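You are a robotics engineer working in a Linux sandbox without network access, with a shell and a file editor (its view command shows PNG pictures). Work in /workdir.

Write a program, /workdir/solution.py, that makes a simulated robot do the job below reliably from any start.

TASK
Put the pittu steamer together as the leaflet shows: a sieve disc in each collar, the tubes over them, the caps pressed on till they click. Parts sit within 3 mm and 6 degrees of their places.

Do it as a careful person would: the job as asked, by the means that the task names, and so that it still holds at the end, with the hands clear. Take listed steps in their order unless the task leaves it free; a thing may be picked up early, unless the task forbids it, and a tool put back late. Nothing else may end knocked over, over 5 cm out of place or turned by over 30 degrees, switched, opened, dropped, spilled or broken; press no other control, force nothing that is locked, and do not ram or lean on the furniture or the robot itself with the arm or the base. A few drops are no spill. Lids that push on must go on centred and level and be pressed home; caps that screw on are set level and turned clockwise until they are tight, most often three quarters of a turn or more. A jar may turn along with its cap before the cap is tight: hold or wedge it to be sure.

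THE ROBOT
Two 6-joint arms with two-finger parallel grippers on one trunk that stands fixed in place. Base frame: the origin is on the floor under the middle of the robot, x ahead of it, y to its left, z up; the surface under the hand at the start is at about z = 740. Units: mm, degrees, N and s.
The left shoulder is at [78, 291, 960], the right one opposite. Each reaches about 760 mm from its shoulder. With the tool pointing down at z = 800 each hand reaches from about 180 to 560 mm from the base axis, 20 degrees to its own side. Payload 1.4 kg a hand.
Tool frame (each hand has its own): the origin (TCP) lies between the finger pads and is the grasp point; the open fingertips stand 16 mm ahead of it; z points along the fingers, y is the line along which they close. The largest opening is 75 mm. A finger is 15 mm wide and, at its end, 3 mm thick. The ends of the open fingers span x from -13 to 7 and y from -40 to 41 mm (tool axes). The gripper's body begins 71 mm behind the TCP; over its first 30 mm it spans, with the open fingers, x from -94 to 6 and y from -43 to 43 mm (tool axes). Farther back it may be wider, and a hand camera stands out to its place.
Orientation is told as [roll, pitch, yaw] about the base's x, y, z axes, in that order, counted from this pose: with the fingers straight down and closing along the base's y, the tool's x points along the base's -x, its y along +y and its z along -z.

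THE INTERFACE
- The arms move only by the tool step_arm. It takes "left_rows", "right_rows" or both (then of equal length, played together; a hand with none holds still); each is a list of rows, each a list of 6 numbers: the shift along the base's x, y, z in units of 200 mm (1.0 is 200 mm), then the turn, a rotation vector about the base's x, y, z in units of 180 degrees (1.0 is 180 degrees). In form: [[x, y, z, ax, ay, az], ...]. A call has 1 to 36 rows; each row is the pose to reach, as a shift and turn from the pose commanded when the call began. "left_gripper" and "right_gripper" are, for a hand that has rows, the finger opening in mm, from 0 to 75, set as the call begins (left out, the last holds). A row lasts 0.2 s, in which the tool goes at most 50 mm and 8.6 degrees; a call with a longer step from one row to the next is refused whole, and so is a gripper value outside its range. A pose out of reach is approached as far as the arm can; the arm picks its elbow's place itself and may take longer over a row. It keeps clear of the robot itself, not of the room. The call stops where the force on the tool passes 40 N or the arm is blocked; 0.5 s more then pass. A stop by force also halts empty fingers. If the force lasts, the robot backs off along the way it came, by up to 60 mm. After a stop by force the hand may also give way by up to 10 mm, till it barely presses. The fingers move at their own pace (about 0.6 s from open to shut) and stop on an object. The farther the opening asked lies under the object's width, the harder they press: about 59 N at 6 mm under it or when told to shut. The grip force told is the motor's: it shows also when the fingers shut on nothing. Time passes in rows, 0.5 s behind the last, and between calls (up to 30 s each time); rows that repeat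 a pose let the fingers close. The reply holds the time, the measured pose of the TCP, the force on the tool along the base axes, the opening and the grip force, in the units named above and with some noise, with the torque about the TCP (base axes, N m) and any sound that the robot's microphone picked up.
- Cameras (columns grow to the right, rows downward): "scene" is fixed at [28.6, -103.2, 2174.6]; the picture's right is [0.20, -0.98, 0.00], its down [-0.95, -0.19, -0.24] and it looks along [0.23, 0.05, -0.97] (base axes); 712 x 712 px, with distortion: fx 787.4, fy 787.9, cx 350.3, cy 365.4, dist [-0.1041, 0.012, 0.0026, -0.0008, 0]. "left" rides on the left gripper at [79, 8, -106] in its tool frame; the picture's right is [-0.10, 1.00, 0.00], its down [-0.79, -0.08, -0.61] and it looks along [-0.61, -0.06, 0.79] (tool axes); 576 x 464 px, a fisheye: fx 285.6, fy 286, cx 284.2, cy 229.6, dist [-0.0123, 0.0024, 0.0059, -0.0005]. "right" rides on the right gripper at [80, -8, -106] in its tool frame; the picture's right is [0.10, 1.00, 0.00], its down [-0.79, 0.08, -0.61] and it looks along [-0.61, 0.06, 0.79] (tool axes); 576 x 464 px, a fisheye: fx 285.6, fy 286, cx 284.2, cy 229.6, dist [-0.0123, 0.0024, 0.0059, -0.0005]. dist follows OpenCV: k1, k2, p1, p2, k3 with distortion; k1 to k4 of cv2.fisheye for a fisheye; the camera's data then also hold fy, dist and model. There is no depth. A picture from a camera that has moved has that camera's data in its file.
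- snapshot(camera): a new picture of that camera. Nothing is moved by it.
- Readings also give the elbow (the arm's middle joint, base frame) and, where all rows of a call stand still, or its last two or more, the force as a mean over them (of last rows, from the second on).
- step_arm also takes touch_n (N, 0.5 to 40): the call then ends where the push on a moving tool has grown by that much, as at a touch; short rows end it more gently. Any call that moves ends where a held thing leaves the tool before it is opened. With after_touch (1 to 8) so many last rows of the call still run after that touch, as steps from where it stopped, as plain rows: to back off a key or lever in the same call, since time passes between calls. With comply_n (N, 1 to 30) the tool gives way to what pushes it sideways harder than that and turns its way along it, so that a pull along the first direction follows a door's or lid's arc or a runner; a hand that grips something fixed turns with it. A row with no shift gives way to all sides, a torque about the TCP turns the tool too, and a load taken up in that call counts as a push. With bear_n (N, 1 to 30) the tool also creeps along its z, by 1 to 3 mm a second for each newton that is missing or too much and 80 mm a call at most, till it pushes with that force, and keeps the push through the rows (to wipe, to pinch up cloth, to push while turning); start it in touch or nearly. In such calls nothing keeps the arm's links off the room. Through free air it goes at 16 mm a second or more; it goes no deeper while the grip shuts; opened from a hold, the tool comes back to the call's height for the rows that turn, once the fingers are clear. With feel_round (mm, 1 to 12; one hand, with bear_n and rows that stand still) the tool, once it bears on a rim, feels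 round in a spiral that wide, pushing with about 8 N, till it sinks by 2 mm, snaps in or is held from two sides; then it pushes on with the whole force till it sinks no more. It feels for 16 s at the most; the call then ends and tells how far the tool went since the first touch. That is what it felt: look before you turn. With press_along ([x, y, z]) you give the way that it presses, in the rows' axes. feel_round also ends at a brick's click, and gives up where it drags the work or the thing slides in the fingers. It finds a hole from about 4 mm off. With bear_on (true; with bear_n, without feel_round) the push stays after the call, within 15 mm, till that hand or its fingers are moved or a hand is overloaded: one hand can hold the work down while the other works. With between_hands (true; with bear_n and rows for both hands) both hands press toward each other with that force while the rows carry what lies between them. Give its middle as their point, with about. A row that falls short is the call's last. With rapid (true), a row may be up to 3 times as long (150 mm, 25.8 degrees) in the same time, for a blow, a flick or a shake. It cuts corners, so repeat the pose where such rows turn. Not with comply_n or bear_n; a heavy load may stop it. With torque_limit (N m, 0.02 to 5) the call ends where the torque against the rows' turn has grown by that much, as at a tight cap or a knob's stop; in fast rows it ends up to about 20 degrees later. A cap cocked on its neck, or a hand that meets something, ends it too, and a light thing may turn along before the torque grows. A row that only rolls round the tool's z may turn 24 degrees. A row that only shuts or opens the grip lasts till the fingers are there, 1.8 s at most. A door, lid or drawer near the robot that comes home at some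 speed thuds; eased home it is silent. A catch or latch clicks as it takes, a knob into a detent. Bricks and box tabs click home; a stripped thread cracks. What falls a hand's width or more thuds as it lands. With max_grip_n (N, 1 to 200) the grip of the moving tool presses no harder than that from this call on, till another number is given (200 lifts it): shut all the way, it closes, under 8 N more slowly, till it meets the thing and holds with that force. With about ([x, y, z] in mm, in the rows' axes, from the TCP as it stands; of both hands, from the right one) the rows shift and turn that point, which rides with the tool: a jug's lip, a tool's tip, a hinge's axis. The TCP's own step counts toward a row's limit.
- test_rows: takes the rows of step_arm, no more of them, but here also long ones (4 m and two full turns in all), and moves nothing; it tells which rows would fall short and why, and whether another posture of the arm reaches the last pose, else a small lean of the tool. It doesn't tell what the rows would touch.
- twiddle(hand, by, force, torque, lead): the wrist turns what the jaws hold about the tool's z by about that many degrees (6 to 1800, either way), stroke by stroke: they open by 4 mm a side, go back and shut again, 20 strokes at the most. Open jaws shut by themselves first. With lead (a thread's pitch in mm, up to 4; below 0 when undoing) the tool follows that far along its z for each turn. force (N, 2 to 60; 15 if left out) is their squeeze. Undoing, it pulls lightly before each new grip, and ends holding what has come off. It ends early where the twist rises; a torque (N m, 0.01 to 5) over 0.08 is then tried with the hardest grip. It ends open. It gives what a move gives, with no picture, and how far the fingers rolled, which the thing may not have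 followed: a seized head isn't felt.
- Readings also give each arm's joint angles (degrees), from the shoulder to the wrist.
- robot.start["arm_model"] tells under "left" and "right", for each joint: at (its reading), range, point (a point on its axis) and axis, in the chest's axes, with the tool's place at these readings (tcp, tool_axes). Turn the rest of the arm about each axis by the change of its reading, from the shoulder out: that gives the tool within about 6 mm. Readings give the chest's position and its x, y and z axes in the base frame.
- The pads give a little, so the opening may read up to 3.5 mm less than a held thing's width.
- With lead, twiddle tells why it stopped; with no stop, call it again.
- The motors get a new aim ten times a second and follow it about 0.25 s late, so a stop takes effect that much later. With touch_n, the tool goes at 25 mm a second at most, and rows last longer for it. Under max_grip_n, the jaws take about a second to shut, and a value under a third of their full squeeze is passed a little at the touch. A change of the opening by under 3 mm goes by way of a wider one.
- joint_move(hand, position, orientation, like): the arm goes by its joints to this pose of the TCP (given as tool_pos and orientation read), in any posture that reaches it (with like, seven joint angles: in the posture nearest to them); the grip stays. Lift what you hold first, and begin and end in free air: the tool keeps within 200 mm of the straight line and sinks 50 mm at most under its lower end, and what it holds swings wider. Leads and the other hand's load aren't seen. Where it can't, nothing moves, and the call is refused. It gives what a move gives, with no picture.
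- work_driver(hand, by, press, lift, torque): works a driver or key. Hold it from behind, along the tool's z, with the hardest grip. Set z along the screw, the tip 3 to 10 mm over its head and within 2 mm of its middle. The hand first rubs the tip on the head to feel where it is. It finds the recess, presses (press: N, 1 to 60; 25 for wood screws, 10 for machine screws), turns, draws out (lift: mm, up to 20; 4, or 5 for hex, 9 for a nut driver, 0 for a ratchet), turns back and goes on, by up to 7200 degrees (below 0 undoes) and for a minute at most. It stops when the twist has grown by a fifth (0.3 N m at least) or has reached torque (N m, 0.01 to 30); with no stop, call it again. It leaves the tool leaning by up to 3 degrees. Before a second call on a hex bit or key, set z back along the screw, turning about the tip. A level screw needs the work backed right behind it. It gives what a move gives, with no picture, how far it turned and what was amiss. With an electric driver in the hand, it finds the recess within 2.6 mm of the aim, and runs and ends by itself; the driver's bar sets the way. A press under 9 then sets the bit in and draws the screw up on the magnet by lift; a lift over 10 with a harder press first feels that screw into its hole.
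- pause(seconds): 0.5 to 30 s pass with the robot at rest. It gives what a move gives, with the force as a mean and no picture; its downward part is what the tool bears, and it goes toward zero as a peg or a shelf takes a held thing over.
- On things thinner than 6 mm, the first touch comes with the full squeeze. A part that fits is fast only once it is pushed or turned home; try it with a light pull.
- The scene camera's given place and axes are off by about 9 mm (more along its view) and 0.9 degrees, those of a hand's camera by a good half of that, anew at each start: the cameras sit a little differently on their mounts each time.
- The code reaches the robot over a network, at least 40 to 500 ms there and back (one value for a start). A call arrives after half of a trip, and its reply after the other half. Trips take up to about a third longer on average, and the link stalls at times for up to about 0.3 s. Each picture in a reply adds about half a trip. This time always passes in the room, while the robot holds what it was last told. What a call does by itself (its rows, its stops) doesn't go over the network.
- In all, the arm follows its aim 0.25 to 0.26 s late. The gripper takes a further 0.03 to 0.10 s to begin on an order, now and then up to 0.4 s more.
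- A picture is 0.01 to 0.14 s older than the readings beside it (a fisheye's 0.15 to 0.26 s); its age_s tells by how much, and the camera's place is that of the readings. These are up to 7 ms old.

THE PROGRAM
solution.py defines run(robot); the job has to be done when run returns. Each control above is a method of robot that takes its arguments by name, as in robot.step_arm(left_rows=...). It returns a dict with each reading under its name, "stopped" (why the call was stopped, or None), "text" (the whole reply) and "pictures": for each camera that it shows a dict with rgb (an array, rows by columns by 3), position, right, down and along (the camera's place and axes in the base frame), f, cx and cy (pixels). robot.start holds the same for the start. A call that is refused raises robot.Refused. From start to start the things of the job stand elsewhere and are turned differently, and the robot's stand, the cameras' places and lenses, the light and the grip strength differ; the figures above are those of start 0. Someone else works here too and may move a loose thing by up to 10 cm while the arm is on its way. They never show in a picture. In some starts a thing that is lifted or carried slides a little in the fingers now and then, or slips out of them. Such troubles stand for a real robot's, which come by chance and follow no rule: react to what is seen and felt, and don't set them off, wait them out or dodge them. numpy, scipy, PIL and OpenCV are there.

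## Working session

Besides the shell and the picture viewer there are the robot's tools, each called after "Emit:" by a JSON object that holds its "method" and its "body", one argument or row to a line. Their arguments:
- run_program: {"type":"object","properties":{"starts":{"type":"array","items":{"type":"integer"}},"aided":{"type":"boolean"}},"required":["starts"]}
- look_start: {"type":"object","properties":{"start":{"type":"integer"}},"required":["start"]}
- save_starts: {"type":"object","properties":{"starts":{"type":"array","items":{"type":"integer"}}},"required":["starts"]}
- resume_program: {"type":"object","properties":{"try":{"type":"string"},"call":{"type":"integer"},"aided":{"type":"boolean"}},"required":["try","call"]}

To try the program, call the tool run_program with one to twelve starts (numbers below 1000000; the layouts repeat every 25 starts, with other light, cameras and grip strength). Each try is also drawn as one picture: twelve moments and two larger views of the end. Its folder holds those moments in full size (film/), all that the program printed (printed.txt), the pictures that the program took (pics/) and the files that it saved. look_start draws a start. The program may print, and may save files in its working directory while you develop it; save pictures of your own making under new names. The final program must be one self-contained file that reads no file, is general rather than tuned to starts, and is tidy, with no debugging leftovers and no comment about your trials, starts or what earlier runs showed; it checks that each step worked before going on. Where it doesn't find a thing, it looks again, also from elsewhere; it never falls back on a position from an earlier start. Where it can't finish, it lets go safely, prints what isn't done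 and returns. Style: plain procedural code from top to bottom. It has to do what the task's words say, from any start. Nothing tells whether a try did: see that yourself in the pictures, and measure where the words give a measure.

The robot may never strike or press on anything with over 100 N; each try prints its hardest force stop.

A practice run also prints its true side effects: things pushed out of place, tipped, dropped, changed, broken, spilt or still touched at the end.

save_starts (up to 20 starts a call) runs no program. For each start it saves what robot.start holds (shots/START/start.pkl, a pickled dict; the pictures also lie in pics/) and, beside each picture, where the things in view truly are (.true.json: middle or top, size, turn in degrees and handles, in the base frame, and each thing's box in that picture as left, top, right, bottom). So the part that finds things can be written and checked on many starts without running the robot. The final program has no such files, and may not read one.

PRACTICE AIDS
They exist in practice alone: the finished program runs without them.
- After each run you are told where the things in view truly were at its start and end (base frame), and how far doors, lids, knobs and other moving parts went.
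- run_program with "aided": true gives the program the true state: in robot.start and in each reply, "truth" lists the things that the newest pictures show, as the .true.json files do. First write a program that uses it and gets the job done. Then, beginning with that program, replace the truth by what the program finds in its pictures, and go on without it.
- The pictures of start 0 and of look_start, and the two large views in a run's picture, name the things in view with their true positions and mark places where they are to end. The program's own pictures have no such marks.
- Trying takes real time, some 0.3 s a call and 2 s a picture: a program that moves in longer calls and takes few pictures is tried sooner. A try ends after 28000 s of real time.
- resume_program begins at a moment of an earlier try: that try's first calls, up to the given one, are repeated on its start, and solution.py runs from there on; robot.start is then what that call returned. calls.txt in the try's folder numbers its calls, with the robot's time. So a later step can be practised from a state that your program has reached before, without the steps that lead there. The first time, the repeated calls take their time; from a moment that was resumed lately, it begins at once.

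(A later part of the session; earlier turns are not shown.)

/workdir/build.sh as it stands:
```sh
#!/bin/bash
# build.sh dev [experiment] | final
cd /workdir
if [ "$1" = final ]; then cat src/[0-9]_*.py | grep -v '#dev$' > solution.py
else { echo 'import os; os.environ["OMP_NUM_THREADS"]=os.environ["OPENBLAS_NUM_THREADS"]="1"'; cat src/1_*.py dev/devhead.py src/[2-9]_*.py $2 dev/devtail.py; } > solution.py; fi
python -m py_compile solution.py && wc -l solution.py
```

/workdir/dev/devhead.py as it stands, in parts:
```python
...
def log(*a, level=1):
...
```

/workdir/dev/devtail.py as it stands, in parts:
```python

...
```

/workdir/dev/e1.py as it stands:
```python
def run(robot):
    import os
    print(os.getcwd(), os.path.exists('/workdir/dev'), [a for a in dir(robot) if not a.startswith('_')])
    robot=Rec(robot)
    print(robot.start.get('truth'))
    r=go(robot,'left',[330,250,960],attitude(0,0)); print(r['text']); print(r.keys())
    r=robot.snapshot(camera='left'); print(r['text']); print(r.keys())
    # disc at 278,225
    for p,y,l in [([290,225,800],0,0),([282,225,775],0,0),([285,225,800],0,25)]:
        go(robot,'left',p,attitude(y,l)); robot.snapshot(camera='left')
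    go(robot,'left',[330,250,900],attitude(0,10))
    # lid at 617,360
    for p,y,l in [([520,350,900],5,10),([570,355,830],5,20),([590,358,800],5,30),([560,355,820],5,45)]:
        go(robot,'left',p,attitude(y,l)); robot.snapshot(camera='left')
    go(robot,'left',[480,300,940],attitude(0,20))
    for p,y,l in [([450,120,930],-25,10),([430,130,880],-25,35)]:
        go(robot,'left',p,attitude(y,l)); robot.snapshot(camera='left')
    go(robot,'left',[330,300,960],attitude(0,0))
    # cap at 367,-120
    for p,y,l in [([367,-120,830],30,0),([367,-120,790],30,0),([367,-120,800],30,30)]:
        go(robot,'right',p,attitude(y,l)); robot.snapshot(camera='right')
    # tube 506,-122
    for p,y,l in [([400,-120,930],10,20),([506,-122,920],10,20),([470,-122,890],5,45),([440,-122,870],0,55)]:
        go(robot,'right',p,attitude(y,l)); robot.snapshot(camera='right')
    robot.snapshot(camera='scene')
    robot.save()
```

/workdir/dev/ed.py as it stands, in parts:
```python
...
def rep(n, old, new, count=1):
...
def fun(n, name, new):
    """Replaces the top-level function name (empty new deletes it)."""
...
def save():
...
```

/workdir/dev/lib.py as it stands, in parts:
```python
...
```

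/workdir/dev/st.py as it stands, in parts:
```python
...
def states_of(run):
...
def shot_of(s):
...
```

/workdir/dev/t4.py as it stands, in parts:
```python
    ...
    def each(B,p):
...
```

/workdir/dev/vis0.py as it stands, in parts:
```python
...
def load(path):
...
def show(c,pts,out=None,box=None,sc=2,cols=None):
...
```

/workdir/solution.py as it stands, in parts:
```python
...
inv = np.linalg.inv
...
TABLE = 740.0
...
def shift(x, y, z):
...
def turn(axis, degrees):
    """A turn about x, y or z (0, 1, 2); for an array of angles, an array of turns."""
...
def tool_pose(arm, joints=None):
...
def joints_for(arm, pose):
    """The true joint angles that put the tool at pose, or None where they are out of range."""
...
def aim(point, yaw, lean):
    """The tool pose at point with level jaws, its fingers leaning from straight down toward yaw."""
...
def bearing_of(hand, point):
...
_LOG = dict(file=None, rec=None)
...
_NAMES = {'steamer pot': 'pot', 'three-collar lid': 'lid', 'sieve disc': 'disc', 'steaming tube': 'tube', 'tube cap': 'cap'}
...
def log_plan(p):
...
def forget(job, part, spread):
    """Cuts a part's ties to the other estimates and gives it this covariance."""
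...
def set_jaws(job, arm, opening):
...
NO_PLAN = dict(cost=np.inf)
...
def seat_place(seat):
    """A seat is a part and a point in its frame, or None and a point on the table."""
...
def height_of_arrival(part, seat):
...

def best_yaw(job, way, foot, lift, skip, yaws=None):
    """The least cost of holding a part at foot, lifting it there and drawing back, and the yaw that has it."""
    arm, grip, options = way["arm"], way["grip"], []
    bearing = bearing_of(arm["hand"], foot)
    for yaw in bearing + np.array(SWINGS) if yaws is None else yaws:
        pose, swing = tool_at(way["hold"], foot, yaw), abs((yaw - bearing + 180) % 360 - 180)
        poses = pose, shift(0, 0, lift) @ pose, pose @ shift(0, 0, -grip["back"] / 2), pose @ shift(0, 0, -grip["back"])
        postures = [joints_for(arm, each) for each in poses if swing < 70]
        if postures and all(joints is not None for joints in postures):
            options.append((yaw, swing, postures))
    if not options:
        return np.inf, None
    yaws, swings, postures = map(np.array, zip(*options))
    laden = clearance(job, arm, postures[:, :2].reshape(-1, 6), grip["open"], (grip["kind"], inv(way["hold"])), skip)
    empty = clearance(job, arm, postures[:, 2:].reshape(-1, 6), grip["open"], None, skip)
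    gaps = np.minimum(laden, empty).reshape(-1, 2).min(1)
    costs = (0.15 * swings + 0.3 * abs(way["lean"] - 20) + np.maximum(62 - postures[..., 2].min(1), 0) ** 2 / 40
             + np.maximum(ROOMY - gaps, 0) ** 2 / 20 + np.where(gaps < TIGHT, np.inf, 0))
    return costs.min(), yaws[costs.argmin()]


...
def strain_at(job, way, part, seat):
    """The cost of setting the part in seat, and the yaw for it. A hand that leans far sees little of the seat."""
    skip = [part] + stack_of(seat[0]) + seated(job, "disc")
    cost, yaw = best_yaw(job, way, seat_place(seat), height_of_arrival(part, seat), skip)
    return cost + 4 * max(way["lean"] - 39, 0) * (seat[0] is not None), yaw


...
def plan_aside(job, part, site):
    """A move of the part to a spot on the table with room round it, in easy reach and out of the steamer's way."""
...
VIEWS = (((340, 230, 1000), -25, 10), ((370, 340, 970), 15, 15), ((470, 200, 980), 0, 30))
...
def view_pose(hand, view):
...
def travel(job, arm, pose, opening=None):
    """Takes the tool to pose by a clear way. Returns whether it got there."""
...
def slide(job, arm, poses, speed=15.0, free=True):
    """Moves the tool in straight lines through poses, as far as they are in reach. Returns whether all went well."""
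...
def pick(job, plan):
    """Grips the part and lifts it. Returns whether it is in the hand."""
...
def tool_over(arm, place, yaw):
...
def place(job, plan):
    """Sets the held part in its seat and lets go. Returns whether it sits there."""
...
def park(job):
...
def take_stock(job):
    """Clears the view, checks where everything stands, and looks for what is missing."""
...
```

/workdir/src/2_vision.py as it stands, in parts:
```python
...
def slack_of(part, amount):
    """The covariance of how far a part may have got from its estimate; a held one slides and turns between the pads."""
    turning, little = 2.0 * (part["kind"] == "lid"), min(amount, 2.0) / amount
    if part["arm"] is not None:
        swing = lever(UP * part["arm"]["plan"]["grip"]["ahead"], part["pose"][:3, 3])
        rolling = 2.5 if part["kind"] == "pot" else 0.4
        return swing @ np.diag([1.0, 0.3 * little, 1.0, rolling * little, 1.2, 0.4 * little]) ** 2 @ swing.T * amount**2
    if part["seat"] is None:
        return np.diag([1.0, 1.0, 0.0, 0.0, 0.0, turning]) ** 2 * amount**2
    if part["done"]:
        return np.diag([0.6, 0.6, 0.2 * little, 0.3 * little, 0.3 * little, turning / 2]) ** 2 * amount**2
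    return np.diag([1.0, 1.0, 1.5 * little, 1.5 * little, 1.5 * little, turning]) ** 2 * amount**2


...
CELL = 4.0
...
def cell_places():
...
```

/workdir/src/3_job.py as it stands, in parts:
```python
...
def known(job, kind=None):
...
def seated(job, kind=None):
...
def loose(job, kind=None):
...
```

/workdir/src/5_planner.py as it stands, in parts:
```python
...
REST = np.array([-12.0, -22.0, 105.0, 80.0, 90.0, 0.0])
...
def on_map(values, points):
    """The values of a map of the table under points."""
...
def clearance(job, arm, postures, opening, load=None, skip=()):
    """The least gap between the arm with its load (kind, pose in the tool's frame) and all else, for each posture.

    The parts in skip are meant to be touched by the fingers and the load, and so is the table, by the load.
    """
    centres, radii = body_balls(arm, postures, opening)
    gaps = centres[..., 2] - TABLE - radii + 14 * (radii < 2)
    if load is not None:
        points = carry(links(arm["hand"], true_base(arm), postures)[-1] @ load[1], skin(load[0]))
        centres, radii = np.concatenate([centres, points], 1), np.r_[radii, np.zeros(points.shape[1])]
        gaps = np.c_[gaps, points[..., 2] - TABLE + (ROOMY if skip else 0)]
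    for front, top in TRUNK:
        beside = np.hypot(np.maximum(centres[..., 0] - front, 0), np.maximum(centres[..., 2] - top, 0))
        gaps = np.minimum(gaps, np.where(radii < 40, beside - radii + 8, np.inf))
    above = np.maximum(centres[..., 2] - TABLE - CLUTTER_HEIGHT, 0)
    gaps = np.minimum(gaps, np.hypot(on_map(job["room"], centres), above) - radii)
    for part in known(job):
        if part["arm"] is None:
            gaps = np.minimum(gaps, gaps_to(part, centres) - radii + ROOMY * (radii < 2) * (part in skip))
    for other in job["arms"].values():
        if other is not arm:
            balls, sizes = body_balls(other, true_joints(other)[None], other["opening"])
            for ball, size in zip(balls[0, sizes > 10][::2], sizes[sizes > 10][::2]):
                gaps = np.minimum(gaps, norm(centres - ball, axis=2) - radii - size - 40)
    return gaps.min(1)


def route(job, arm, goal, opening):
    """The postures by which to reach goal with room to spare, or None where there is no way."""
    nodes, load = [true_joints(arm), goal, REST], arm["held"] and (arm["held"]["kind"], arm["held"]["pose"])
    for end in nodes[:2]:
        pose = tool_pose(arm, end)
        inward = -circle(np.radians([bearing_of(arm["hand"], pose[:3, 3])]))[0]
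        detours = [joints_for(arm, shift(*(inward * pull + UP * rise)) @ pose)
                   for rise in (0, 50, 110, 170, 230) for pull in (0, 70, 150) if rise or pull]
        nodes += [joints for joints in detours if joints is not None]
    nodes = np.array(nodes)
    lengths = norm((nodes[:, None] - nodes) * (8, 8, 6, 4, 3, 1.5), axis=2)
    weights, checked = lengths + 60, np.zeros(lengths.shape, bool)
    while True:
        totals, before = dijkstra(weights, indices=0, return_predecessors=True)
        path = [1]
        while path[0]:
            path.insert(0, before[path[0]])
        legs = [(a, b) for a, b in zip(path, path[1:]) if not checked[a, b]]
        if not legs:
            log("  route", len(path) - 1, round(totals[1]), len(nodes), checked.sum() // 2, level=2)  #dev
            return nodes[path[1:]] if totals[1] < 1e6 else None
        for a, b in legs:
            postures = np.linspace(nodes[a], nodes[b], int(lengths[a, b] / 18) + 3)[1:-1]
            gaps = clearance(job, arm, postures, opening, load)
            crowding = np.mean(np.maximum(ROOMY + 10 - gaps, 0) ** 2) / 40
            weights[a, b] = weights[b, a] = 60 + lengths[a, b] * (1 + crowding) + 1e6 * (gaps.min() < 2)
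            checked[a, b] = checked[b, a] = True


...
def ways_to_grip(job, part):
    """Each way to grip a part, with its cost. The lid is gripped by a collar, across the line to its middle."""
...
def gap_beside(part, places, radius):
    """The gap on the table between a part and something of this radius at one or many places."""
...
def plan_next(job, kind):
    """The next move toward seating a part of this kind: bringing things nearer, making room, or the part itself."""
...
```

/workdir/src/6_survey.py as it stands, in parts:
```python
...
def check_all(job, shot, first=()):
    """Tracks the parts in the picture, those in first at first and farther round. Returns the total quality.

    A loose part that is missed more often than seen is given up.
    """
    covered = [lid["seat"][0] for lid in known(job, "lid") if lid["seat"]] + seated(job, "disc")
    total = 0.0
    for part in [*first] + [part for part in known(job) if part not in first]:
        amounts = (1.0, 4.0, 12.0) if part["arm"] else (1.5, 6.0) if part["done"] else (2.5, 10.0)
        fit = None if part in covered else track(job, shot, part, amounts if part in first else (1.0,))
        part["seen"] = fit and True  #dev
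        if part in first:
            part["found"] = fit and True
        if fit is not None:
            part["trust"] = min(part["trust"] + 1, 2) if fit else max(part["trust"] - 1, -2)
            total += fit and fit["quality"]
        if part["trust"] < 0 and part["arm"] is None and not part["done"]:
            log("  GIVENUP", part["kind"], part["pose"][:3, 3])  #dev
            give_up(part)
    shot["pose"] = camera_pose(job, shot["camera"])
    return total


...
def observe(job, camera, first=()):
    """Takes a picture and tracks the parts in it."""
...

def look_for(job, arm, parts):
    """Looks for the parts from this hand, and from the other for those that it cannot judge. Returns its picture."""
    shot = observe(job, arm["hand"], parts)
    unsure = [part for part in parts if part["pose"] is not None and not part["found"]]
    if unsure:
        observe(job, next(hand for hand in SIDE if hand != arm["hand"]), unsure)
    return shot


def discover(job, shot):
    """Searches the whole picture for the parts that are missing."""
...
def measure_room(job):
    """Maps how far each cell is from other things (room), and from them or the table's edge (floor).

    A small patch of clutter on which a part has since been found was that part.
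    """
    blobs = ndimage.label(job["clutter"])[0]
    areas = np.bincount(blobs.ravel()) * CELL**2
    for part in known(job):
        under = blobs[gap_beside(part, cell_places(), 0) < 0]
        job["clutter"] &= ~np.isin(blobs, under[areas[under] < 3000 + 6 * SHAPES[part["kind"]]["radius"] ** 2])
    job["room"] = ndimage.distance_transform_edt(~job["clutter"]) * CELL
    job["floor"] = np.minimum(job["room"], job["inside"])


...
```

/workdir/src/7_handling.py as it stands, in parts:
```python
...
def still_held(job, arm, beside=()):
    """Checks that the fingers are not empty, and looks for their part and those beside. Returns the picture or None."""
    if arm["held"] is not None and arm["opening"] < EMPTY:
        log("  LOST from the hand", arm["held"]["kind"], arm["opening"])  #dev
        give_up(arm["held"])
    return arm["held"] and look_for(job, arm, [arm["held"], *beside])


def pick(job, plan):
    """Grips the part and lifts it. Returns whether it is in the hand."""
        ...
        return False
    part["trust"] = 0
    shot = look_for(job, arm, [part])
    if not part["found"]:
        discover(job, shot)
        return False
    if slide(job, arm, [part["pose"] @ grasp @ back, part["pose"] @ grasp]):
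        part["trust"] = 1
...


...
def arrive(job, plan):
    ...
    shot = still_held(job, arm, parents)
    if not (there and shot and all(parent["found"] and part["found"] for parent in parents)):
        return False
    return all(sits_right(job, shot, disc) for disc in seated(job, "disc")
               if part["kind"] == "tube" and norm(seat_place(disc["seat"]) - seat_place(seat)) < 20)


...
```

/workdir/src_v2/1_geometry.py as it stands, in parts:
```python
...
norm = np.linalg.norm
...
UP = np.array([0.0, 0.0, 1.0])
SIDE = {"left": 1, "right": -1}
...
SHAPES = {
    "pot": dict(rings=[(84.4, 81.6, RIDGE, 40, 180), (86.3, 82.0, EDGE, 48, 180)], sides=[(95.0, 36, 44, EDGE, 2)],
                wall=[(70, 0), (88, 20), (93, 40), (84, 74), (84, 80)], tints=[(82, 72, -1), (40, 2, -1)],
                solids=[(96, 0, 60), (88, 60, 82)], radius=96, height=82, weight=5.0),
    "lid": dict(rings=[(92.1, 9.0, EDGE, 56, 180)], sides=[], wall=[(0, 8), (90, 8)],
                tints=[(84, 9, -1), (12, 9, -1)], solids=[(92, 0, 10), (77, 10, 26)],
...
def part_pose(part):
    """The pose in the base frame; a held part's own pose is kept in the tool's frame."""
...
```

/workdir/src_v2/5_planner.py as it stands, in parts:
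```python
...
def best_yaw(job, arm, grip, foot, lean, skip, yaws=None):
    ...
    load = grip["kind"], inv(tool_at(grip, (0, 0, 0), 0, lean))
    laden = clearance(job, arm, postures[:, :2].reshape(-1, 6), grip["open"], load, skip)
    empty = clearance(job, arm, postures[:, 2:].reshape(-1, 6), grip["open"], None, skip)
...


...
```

View /workdir/runs/015_start11/film.png

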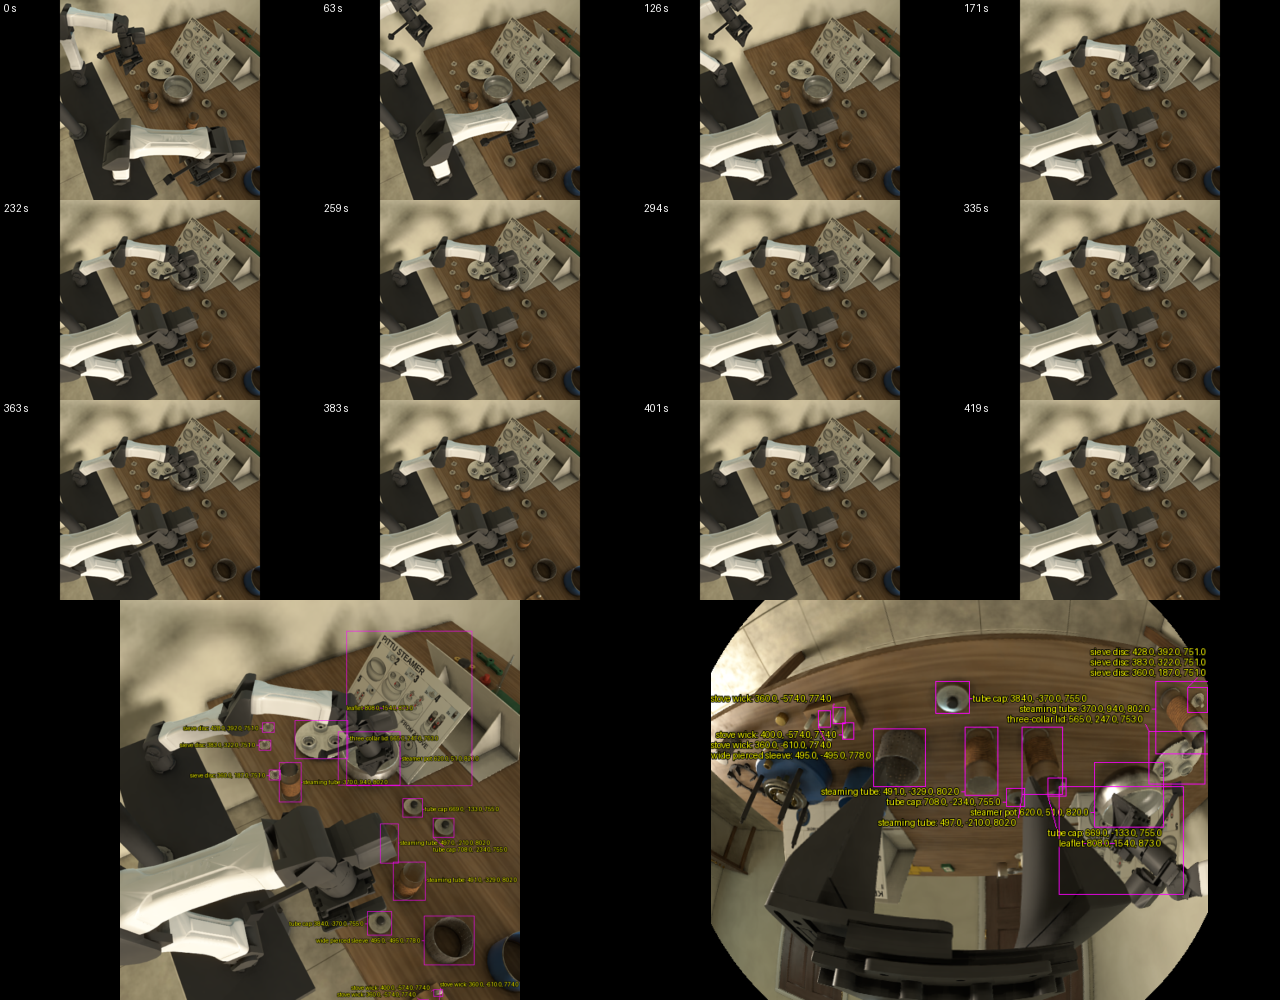

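```bash
cd /workdir && f() { grep -v -E "glide|route|line |settle|sieve|hole" runs/$1/dev.txt | awk -F'[][ ]' -v a=$2 -v b=$3 '$2>=a && $2<=b' | cut -c1-${4:-200}; }; f 015_start103 15 400 | grep -v -E "tapped|look . (lid\*|pot)" | head -60; echo;  f 015_start108 160 400 | grep -v -E "tapped|look . (lid\*|pot)" | head -50; echo; f 015_start2 56 100 | head -30
```

```text
[15 52]   GIVENUP cap [ 601.78 -153.71  740.  ]
[15 52]   GIVENUP pot [ 482.13 -100.61  740.  ]
[15 52]   GIVENUP cap [ 601.17 -153.86  740.  ]
[15 52]   GIVENUP cap [ 593.23 -165.13  740.  ]
[15 52]   GIVENUP cap [ 598.   -153.37  740.  ]
[15 52]   GIVENUP pot [ 483.49 -100.83  740.  ]
[15 52]   GIVENUP cap [ 600.17 -153.53  740.  ]
[15 52]   register [np.float64(7.3), np.float64(6.7), np.float64(2.7), np.float64(7.0), np.float64(1.0), np.float64(7.0)]
[15 52] found right cap [ 334. -102.] 0.96
[21 75]   look s 
[21 75] PLAN pot [503. -50.] -> [414.  10. 740.] right lean 18 yaw 41 cost 16 15
[28 96]   gripped 3.9 [-2.88  1.67  0.21  0.52  0.98  0.25]
[29 100] STOPPED stopped in row 13 (right hand): the held thing left the tool; the commanded pose is now the measured one t: 99.8
left_gripper_width: 75.2
[30 101]   LOST from the hand pot 0.0
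[30 101] FAILED pot
[33 111]   look s 
[33 111] found scene pot [498. -42.] 0.95
[33 111] PLAN pot [502. -43.] -> [414.  10. 740.] right lean 26 yaw 41 cost 24 17
[39 134]   gripped 3.6 [-1.41  0.97 -0.05  0.72  0.55  0.08]
[46 150]   pushed 5 [ 3.31 -2.48  9.1 ] False
[47 152]   pushed 9 [ 1.62 -6.26  8.07] False
[53 167]   look s 
[53 167] PLAN lid [478. 332.] -> [417.   7. 814.] left lean 18 yaw -39 cost 6 1
[55 176]   look l lid q0.48 s700 (-16 3 -0 t0)
[57 184]   look l lid q0.88 s21 (-3 0 -0 t0)
[59 189]   gripped 48.8 [-1.15  0.75  0.51 -0.11  0.25  0.13]
[187 444] FAILED lid
[189 453]   look s 
[189 453] PLAN lid [263. 291.] -> [506.  96. 814.] left lean 18 yaw -25 cost 1 1
[217 514]   pushed 5 [-1.36 -1.73 -2.02] False
[221 520]   sits lid False
[221 520] FAILED lid
[224 531]   look s 
[224 531] PLAN lid [546. 122.] -> [546. 122. 814.] left lean 26 yaw -20 cost 63 26
[226 541]   GIVENUP lid [546.36 121.81 814.01]
[226 541]   look l lid gone
[226 541] FAILED lid
[228 552]   look s 
[234 576]   GIVENUP pot [546.46 121.66 740.01]
[234 576]   look l disc MISSED q0.19 s0 (-3 1 -0 t0)
[234 576] found left pot [414.   2.] 0.97
[237 591]   look r 
[239 599]   look r 
[241 606]   look r 
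[242 615] cpu 127.844671571

[164 357] FAILED lid
[167 366] PLAN lid [225. 389.] -> [482.  39. 814.] left lean 18 yaw -32 cost 2 2
[171 376] FAILED lid
[174 387]   GIVENUP pot [481.6   39.05 740.  ]
[174 387]   look s 
[174 387] found scene pot [398. -26.] 0.92
[174 387] PLAN lid [227. 388.] -> [490. 290. 740.] left lean 18 yaw -1 cost 6 1
[179 405]   pushed 5 [-0.57  0.35  0.55] False
[183 411]   look l lid q0.88 s1 (0 -0 -0 t0)
[185 418]   look s 
[185 418] PLAN lid [490. 289.] -> [401. -28. 814.] left lean 26 yaw -44 cost 14 2
[187 427]   look l lid q0.85 s1 (0 -1 -0 t0)
[189 431]   look l lid q0.79 s4 (0 -0 -0 t0)
[191 436]   gripped 48.6 [ 0.02 -0.03  0.19  0.53 -0.31  0.08]
[299 638] FAILED lid
[301 647] PLAN lid [222. 388.] -> [474.  40. 814.] left lean 26 yaw -32 cost 2 2
[305 659]   GIVENUP cap [ 342.23 -155.67  740.02]
[368 775]   pushed 5 [ 1.83 -0.44  0.42] False
[372 781]   sits lid False
[372 781] FAILED lid
[374 790]   look s 
[374 790] found scene cap [ 342. -154.] 0.96
[374 790] PLAN lid [530.  73.] -> [531.  75. 814.] left lean 33 yaw -26 cost 28 4
[376 802]   GIVENUP lid [529.53  73.38 812.5 ]
[376 802]   look l lid gone
[376 802] FAILED lid
[378 812]   look s 
[384 835]   GIVENUP pot [530.64  74.31 740.01]
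[384 835]   look l 
[384 835] found left lid [554.  82.] 0.83
[387 850]   look r 
[387 850] found right pot [402. -34.] 0.84
[388 857] PLAN none
[388 857] cpu 146.070543826

[56 177]   GIVENUP disc [600.68 161.94 740.  ]
[56 177]   look l 
[56 177] found left lid [534. 186.] 0.64
[58 187]   look l 
[61 201]   look r 
[63 209]   look r 
[65 216]   look r 
[66 224] PLAN lid [535. 190.] -> [406. -23. 814.] left lean 26 yaw -43 cost 11 2
[68 233]   look l lid q0.57 s14 (3 -2 -8 t5)
[70 238]   look l lid q0.50 s27 (1 -2 -8 t6)
[76 250]   gripped 49.0 [ 2.07 -0.28  4.19 -0.13 -0.55  0.  ]
[78 253]   look l lid* q0.80 s29 t4.8 (2 -3 -2 t5) | tube MISSED q0.13 s0 (-2 -3 1 t0)
[80 260]   look l lid* q0.83 s2 t0.3 (-0 -2 0 t0) | pot ?
[81 260]   look r pot q0.79 s1 (-1 -2 -0 t0)
[83 264]   look l lid* q0.86 s1 t0.7 (0 -3 1 t1) | pot ?
[84 264]   look r pot q0.68 s31 (3 1 -0 t0)
[89 277]   tapped [0. 0.] [-0.2   0.66  7.64]
[91 279]   look l lid* q0.85 s7 t0.7 (-0 -2 -0 t1) | pot ?
[92 279]   look r pot q0.68 s42 (10 6 -0 t0)
```

```bash
cd /workdir && cat > /tmp/e.py <<'EOF'
import sys; sys.path.insert(0,'/workdir/dev')
from ed import *
fun(6,'look_for','''
def look_again(job, arm, parts):
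    """Looks from the other hand for those of the parts that this hand's picture did not show."""
    unsure = [part for part in parts if part["pose"] is not None and not part["found"]]
    if unsure:
        observe(job, next(hand for hand in SIDE if hand != arm["hand"]), unsure)
''')
rep(7,'return arm["held"] and look_for(job, arm, [arm["held"], *beside])','return arm["held"] and observe(job, arm["hand"], [arm["held"], *beside])')
rep(7,'''    part["trust"] = 0
    shot = look_for(job, arm, [part])
    if not part["found"]:
        discover(job, shot)
        return False
''','''    part["trust"], expected = 0, part["pose"][:3, 3]
    shot = observe(job, arm["hand"], [part])
    if not part["found"] or norm(part["pose"][:3, 3] - expected) > 18:
        discover(job, shot)
        return False
''')
rep(7,'''    if not (there and shot and all(parent["found"] and part["found"] for parent in parents)):
        return False
''','''    if not (there and shot):
        return False
    look_again(job, arm, [part, *parents])
    if any(each["found"] is False or each["pose"] is None for each in [part, *parents] if parents):
        return False
''')
rep(6,'''    covered = [lid["seat"][0] for lid in known(job, "lid") if lid["seat"]] + seated(job, "disc")
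''','''    covered = seated(job, "disc") + [pot for pot in known(job, "pot") for lid in known(job, "lid")
                                     if norm(part_pose(lid)[:3, 3] - part_pose(pot)[:3, 3] - UP * 74) < 30]
''')
rep(6,'''    A small patch of clutter on which a part has since been found was that part.
''','''    Where a part stands there is nothing else, and a small patch of clutter there was that part.
''')
rep(6,'''    for part in known(job):
        under = blobs[gap_beside(part, cell_places(), 0) < 0]
        job["clutter"] &= ~np.isin(blobs, under[areas[under] < 3000 + 6 * SHAPES[part["kind"]]["radius"] ** 2])
    job["room"] = ndimage.distance_transform_edt(~job["clutter"]) * CELL
''','''    for part in (part for part in loose(job) if part["arm"] is None and part["trust"] > 0):
        under = gap_beside(part, cell_places(), 0) < 10
        small = areas[blobs] < 3000 + 6 * SHAPES[part["kind"]]["radius"] ** 2
        job["clutter"] &= ~(under | small & np.isin(blobs, blobs[under]))
    job["room"] = CELL * (ndimage.distance_transform_edt(~job["clutter"])
                          - ndimage.distance_transform_edt(job["clutter"]))
''')
rep(5,'''    gaps = np.minimum(gaps, np.hypot(on_map(job["room"], centres), above) - radii)
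''','''    room = on_map(job["room"], centres)
    gaps = np.minimum(gaps, np.where(above > 0, np.hypot(np.maximum(room, 0), above), room) - radii)
''')
rep(5,'''    weights, checked = lengths + 60, np.zeros(lengths.shape, bool)
''','''    weights, checked = lengths + 60, np.zeros(lengths.shape, bool)
    least = min(2, clearance(job, arm, nodes[:1], opening, load)[0] - 2)
''')
rep(5,'(gaps.min() < 2)','(gaps.min() < least)')
rep(2,'''        return np.diag([1.0, 1.0, 0.0, 0.0, 0.0, turning]) ** 2 * amount**2''','''        return np.diag([1.0, 1.0, 0.3 * turning, 0.25 * turning, 0.25 * turning, turning]) ** 2 * amount**2''')
save()
EOF
python /tmp/e.py && cd dev && cat > s9.py <<'EOF'
from st import *
s=list(states_of('015_start108'))[-1]; job=s['job']; shot=shot_of(s); check_all(job,shot); discover(job,shot)
for arm in job['arms'].values(): arm['read']=REST.copy()
print([(p['kind'],p['pose'][:3,3].round(),p['trust'],p['moves'],p['failed'],p['seat'] is not None) for p in known(job)][:2])
lid=known(job,'lid')[0]
print([(w['arm']['hand'],w['lean'],round(w['cost'],1)) for w in ways_to_grip(job,lid)][:8])
p=plan_next(job,'lid'); print(p['cost'])
EOF
python s9.py
```

```text
[('pot', array([399., -29., 740.]), 0, 1, [], False), ('lid', array([554.,  82., 740.]), 1, 2, [('left', 18), ('left', 18), ('left', 26), ('left', 26), ('left', 33)], False)]
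[('left', 10, np.float64(inf)), ('left', 18, np.float64(inf)), ('left', 26, np.float64(inf)), ('left', 33, np.float64(inf)), ('left', 39, np.float64(inf)), ('left', 45, np.float64(inf)), ('left', 52, np.float64(inf)), ('left', 18, np.float64(inf))]
inf
```

View /workdir/runs/015_start108/map.png

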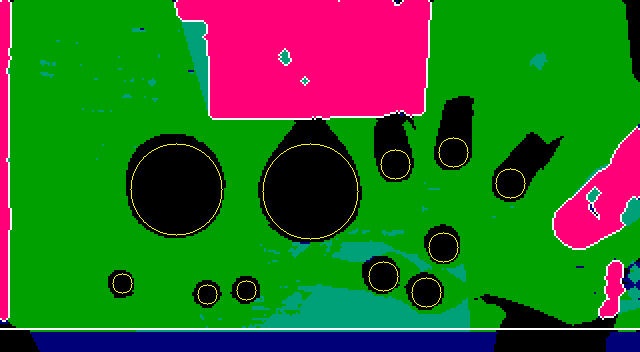

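```bash
cd /workdir && python - <<'EOF'
import glob,pickle,re,json,numpy as np
for d in sorted(glob.glob('runs/01[2-5]_*')):
    try: L=pickle.load(open(d+'/log.pkl','rb'))
    except Exception: continue
    txt=open(d+'/dev.txt').read().split('\n')
    for k,l in enumerate(txt):
        if 'left the tool' in l:
            g=[x for x in txt[:k] if 'gripped' in x][-1]; p=[x for x in txt[:k] if 'PLAN' in x][-1]; n=sum('gripped' in x for x in txt[:k])
            i0=int(g[1:].split()[0]); i1=int(l[1:].split()[0]); hand='left' if 'left hand' in l else 'right'
            a,b=np.array(L[i0-1][2][hand+'_tool_pos']),np.array(L[i1-1][2][hand+'_tool_pos'])
            print(d[5:],p.split()[3],'grip no',n,'dt',round(L[i1-1][2]['t']-L[i0-1][2]['t'],1),'moved',(b-a).round(),'rows',len(L[i1-1][1][hand+'_rows']),l.split('stopped in')[1][:8])
print(json.load(open('shots/0/pics/000_scene.true.json'))['things'][3])
EOF
cat dev/x4.py | head -40
```

```text
013_start22 tube grip no 16 dt 2.8 moved [-0.  1. 49.] rows 11  row 11 
014_start11 pot grip no 2 dt 7.4 moved [-88. -40. 168.] rows 28  row 10 
014_start19 pot grip no 2 dt 8.3 moved [-111.   63.   56.] rows 22  row 18 
014_start9 lid grip no 3 dt 7.8 moved [ -50. -158.  147.] rows 26  row 15 
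015_start10 cap grip no 14 dt 9.8 moved [-42. -29. 141.] rows 36  row 16 
015_start101 cap grip no 10 dt 7.0 moved [-26.  -9. 210.] rows 29  row 12 
015_start103 pot grip no 1 dt 3.3 moved [12.  3. 67.] rows 13  row 13 
015_start2 lid grip no 2 dt 8.5 moved [ -28. -345.  158.] rows 29  row 18 
{'name': 'steaming tube', 'centre': [506.0, -122.0, 802.0], 'size': [60.0, 60.0, 125.0], 'yaw': 75.0, 'tilt': 0, 'foot_top_z': [740.0, 865.0]}


SEAT_Z = dict(lid=74.0, disc=21.0, tube=9.5, cap=114.0)
SEARCH = np.vstack([np.zeros((2, 2))] + [r * circle(np.radians(np.arange(n) * 360 / n * k))[:, :2] for r, n, k in ((1.1, 5, 2), (2.2, 7, 3))])

def landing(arm, joints, goal):
    """Lowers the held part to the height of goal by the shoulder alone: the posture, and what is left to goal."""
    for _ in range(3):
        frames = links(arm["hand"], true_base(arm), joints)
        foot = (tool_pose(arm, joints) @ arm["held"]["pose"])[:3, 3]
        moves = jacobian(arm["hand"], frames, foot)[:3]
        joints = joints + np.eye(6)[1] * (goal[2] - foot[2]) / moves[2, 1]
    return joints, goal - foot, moves

def line_up(job, arm, seat, yaw, goal, within, tries=12):
    """Hovers the held part so that the shoulder alone lowers it upright onto goal."""
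    part = arm["held"]
    entry = joints_for(arm, shift(*(goal - seat_pose(seat)[:3, 3])) @ tool_over(arm, seat, yaw, 0))
    per = landing(arm, entry, goal)[2][2, 1]
    for attempt in range(tries):
        now = true_joints(arm)
        landed, off, moves = landing(arm, now, goal)
        gap, tilt = part_pose(part)[2, 3] - goal[2], tilt_of(tool_pose(arm, landed) @ part["pose"])
        trim = np.linalg.solve(moves[:, [1, 3, 4]], off)
        trimmed = landed + np.array([0, trim[0], 0, trim[1], trim[2], 0])
        after = tilt_of(tool_pose(arm, trimmed) @ part["pose"])
        log("  line", attempt, off[:2], "gap", round(gap, 1), "tilt", round(tilt, 2), round(after, 2), level=2)
        if 2 < gap < 14 and norm(off[:2]) < within and tilt < 1.2:
            return True
        if 3 < gap < 14 and after < (1.0 if attempt < 6 else 1.2):
            needed = abs(trim[1:]) * norm(moves[:2, 3:5], axis=0) > 0.6 * within
            glide(job, arm, [now + np.r_[0, 0, 0, trim[1:] * needed, 0]])
        else:
            hover = entry + np.eye(6)[1] * 8 / per
            glide(job, arm, [np.where(abs(hover - now) > (0.08, 0.3, 0.15, 0.1, 0.1, 0.3), hover, now)])
    return False

def push(job, arm, point, force, rows=6):
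    frames = links(arm["hand"], nominal_base(arm["hand"]), arm["read"])
    lead = torques(arm["hand"], frames, carry(frames[-1], point), force) / STIFFNESS
```

```bash
cd /workdir && cat > /tmp/e.py <<'EOF'
import sys; sys.path.insert(0,'/workdir/dev')
from ed import *
rep(5,'def best_yaw(job, way, foot, lift, skip, yaws=None):','def best_yaw(job, way, foot, lift, skip, yaws=None, load=None):')
rep(5,'(grip["kind"], inv(way["hold"])), skip)','load, skip)')
rep(5,'''    cost, yaw = best_yaw(job, way, seat_place(seat), height_of_arrival(part, seat), skip)
''','''    load = part["kind"], inv(way["hold"])
    cost, yaw = best_yaw(job, way, seat_place(seat), height_of_arrival(part, seat), skip, load=load)
''')
save()
EOF
python /tmp/e.py; cat > dev/x5.py <<'EOF'

# experiment: tip parts over on the table, or drop them on the lid, and take pictures
def truths(job, kind):
    job["robot"].snapshot(camera="scene")
    return [t for t in _LOG["rec"].truth if _NAMES.get(t["name"]) == kind]
def close_views(job, point):
    for hand, arm in job["arms"].items():
        for lean, back in ((20, 110), (35, 70)):
            pose = aim(point, bearing_of(hand, point), lean) @ shift(0, 0, -back)
            j = joints_for(arm, pose)
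            if j is not None and clearance(job, arm, j[None], 75)[0] > 20 and travel(job, arm, pose, 75):
                observe(job, hand)
        park(job)
def assemble(job):
    global give_up
    rng = np.random.default_rng(int(abs(job["robot"].start["left_tool_pos"][0]) * 10))
    on_lid = job["robot"].start["left_tool_pos"][0] * 10 % 2 < 1 if MODE is None else MODE
    while on_lid and not seated(job, "lid"):
        take_stock(job); plan = plan_next(job, "lid"); log_plan(plan)
        pick(job, plan) and place(job, plan)
    real_give_up, give_up = give_up, lambda part: None
    site = known(job, "pot")[0]["pose"][:2, 3]; fallen = []
    for part in loose(job, "disc") + loose(job, "cap") + loose(job, "tube"):
        park(job)
        plan = plan_aside(job, part, site); log_plan(plan)
        if plan is NO_PLAN or not pick(job, plan): continue
        arm = plan["arm"]; spot = seat_place(plan["seat"])
        if on_lid:
            a, r = rng.uniform(0, 6.28), rng.uniform(0, 95)
            spot = np.r_[site + r * np.array([np.cos(a), np.sin(a)]), 814 + 40 + rng.uniform(10, 50)]
            pose = tool_over(arm, spot, bearing_of(arm["hand"], spot))
        else:
            for k in range(200):
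                a = rng.uniform(0, 360); tip = rng.uniform(35, 50) if part["kind"] == "tube" else rng.uniform(95, 130)
                at = spot + UP * (40 if part["kind"] == "tube" else 70)
                pose = shift(*at) @ turn(2, a) @ turn(1, tip) @ turn(2, -a) @ tool_over(arm, (0, 0, 0), plan["yaw"] + rng.uniform(-60, 60))
                j = joints_for(arm, pose)
                if j is not None and clearance(job, arm, j[None], 75)[0] > 20: break
        ok = travel(job, arm, pose)
        set_jaws(job, arm, 75); arm["held"] = None
        part.update(arm=None, pose=shift(*spot[:2], TABLE), trust=2)
        forget(job, part, np.eye(6) * 1e-4)
        slide(job, arm, [shift(0, 0, 40) @ tool_pose(arm)]); park(job)
        T = truths(job, part["kind"]); t = min(T, key=lambda t: norm(t["centre"][:2] - spot[:2]))
        log("DROPPED", part["kind"], ok, spot.round(), t)
        part["pose"] = shift(*t["centre"][:2], t["foot_top_z"][0]); fallen.append((part, t))
        part["done"] = True
        if on_lid:
            keep = part["pose"]; part["pose"] = None; observe(job, "scene"); part["pose"] = keep
            close_views(job, np.array(t["centre"], float))
    park(job)
    for part, t in fallen if not on_lid else ():
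        close_views(job, np.array(t["centre"], float))
    for part, t in fallen: part["pose"] = None
    observe(job, "scene")
    for hand, arm in job["arms"].items():
        for view in VIEWS:
            if travel(job, arm, shift(0, 0, 30 * on_lid) @ view_pose(hand, view)): observe(job, hand)
        park(job)
_track = track
def track(job, shot, part, amounts):
    return None if part["done"] and part["kind"] != "lid" else _track(job, shot, part, amounts)
MODE = False
EOF
./build.sh dev dev/x5.py; cp solution.py versions/v016.py
```

```text
1926 solution.py
```

Emit:
{"method": "run_program", "body": {
  "starts": [12,13,17],
  "aided": true
}}

```text
start 12: the program ran to its end; ended at 578 s after 166 calls; force stops 0; side effects: none; picture: runs/016_start12/film.png
truly, at the start (base frame, mm): steamer pot middle [465.0, -69.0, 781.0], turned -66.0 degrees; three-collar lid middle [484.0, 231.0, 753.0], turned -107.0 degrees; sieve disc middle [278.0, -33.0, 751.0], turned 111.0 degrees; steaming tube middle [544.0, -272.0, 802.0], turned 89.0 degrees; sieve disc middle [304.0, 155.0, 751.0], turned 125.0 degrees; steaming tube middle [606.0, -371.0, 802.0], turned -112.0 degrees; sieve disc middle [405.0, 402.0, 751.0], turned -55.0 degrees; steaming tube middle [344.0, -432.0, 802.0], turned -41.0 degrees; tube cap middle [476.0, -438.0, 755.0], turned -18.0 degrees; tube cap middle [276.0, -135.0, 755.0], turned 125.0 degrees; tube cap middle [389.0, -303.0, 755.0], turned 12.0 degrees; stove wick middle [310.0, -674.0, 774.0], turned -90.0 degrees; stove wick middle [350.0, -674.0, 774.0], turned -90.0 degrees; wide pierced sleeve middle [445.0, -595.0, 778.0], turned -90.0 degrees; stove wick middle [310.0, -710.0, 774.0], turned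 -90.0 degrees; stove wick middle [350.0, -710.0, 774.0], turned -90.0 degrees
truly, at the end (base frame, mm): steamer pot middle [465.0, -69.0, 781.0], turned -66.0 degrees; three-collar lid middle [484.0, 231.0, 753.0], turned -107.0 degrees; sieve disc middle [276.0, -37.0, 751.0], turned 111.0 degrees; steaming tube middle [438.0, -319.0, 802.0], turned 164.0 degrees; sieve disc middle [303.0, 156.0, 751.0], turned 125.0 degrees; steaming tube middle [496.0, -237.0, 770.0], turned -35.0 degrees; sieve disc middle [401.0, 400.0, 751.0], turned -55.0 degrees; steaming tube middle [453.0, -378.0, 770.0], turned -75.0 degrees; tube cap middle [474.0, -437.0, 755.0], turned -18.0 degrees; tube cap middle [276.0, -135.0, 755.0], turned 125.0 degrees; tube cap middle [366.0, -324.0, 755.0], turned 15.0 degrees; wide pierced sleeve middle [445.0, -595.0, 778.0], turned -90.0 degrees; stove wick middle [310.0, -674.0, 774.0], turned -90.0 degrees; stove wick middle [350.0, -674.0, 774.0], turned -90.0 degrees
Not in place: lid, cap

start 13: the program ran to its end; ended at 548 s after 167 calls; force stops 0; side effects: none; picture: runs/016_start13/film.png
truly, at the start (base frame, mm): steamer pot middle [422.0, -32.0, 781.0], turned 76.0 degrees; three-collar lid middle [565.0, 280.0, 753.0], turned -14.0 degrees; sieve disc middle [629.0, -1.0, 751.0], turned -12.0 degrees; steaming tube middle [505.0, -237.0, 802.0], turned 174.0 degrees; sieve disc middle [406.0, 342.0, 751.0], turned 52.0 degrees; steaming tube middle [617.0, -390.0, 802.0], turned 72.0 degrees; sieve disc middle [376.0, 163.0, 751.0], turned 45.0 degrees; steaming tube middle [402.0, -310.0, 802.0], turned -105.0 degrees; tube cap middle [594.0, -86.0, 755.0], turned 45.0 degrees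; tube cap middle [608.0, -288.0, 755.0], turned -158.0 degrees; tube cap middle [443.0, -404.0, 755.0], turned -26.0 degrees; stove wick middle [360.0, -674.0, 774.0], turned -90.0 degrees; stove wick middle [400.0, -674.0, 774.0], turned -90.0 degrees; wide pierced sleeve middle [495.0, -595.0, 778.0], turned -90.0 degrees; stove wick middle [360.0, -710.0, 774.0], turned -90.0 degrees; stove wick middle [400.0, -710.0, 774.0], turned -90.0 degrees
truly, at the end (base frame, mm): steamer pot middle [422.0, -32.0, 781.0], turned 76.0 degrees; three-collar lid middle [565.0, 280.0, 753.0], turned -14.0 degrees; sieve disc middle [625.0, 1.0, 751.0], turned -11.0 degrees; steaming tube middle [533.0, -243.0, 770.0], turned -151.0 degrees; sieve disc middle [407.0, 342.0, 751.0], turned 52.0 degrees; steaming tube middle [389.0, -513.0, 802.0], turned 34.0 degrees; sieve disc middle [372.0, 165.0, 751.0], turned 45.0 degrees; steaming tube middle [481.0, -326.0, 770.0], turned 62.0 degrees; tube cap middle [588.0, -89.0, 755.0], turned 45.0 degrees; tube cap middle [607.0, -301.0, 755.0], turned -152.0 degrees; tube cap middle [436.0, -407.0, 755.0], turned -26.0 degrees
Not in place: lid, cap

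start 17: the program ran to its end; ended at 564 s after 166 calls; force stops 0; side effects: pittu tube0 on the floor; picture: runs/016_start17/film.png
truly, at the start (base frame, mm): steamer pot middle [489.0, -82.0, 781.0], turned -96.0 degrees; three-collar lid middle [577.0, 195.0, 753.0], turned -89.0 degrees; sieve disc middle [442.0, 216.0, 751.0], turned 108.0 degrees; steaming tube middle [515.0, -396.0, 802.0], turned -168.0 degrees; sieve disc middle [334.0, 237.0, 751.0], turned -63.0 degrees; steaming tube middle [649.0, -395.0, 802.0], turned -74.0 degrees; sieve disc middle [429.0, 312.0, 751.0], turned -17.0 degrees; steaming tube middle [321.0, -250.0, 802.0], turned 154.0 degrees; tube cap middle [420.0, -305.0, 755.0], turned 85.0 degrees; tube cap middle [527.0, -309.0, 755.0], turned 178.0 degrees; tube cap middle [406.0, -418.0, 755.0], turned -70.0 degrees; stove wick middle [360.0, -724.0, 774.0], turned -90.0 degrees; stove wick middle [400.0, -724.0, 774.0], turned -90.0 degrees; wide pierced sleeve middle [495.0, -645.0, 778.0], turned -90.0 degrees; stove wick middle [360.0, -760.0, 774.0], turned -90.0 degrees; stove wick middle [400.0, -760.0, 774.0], turned -90.0 degrees
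truly, at the end (base frame, mm): steamer pot middle [489.0, -82.0, 781.0], turned -96.0 degrees; three-collar lid middle [577.0, 195.0, 753.0], turned -89.0 degrees; sieve disc middle [439.0, 214.0, 751.0], turned 108.0 degrees; steaming tube middle [101.0, -306.0, 30.0], turned 107.0 degrees; sieve disc middle [334.0, 236.0, 751.0], turned -63.0 degrees; steaming tube middle [309.0, -653.0, 770.0], turned -117.0 degrees; sieve disc middle [428.0, 311.0, 751.0], turned -17.0 degrees; steaming tube middle [474.0, -217.0, 769.0], turned 56.0 degrees; tube cap middle [420.0, -306.0, 755.0], turned 85.0 degrees; tube cap middle [527.0, -310.0, 755.0], turned 178.0 degrees; tube cap middle [406.0, -413.0, 755.0], turned -70.0 degrees
Not in place: lid, cap
```

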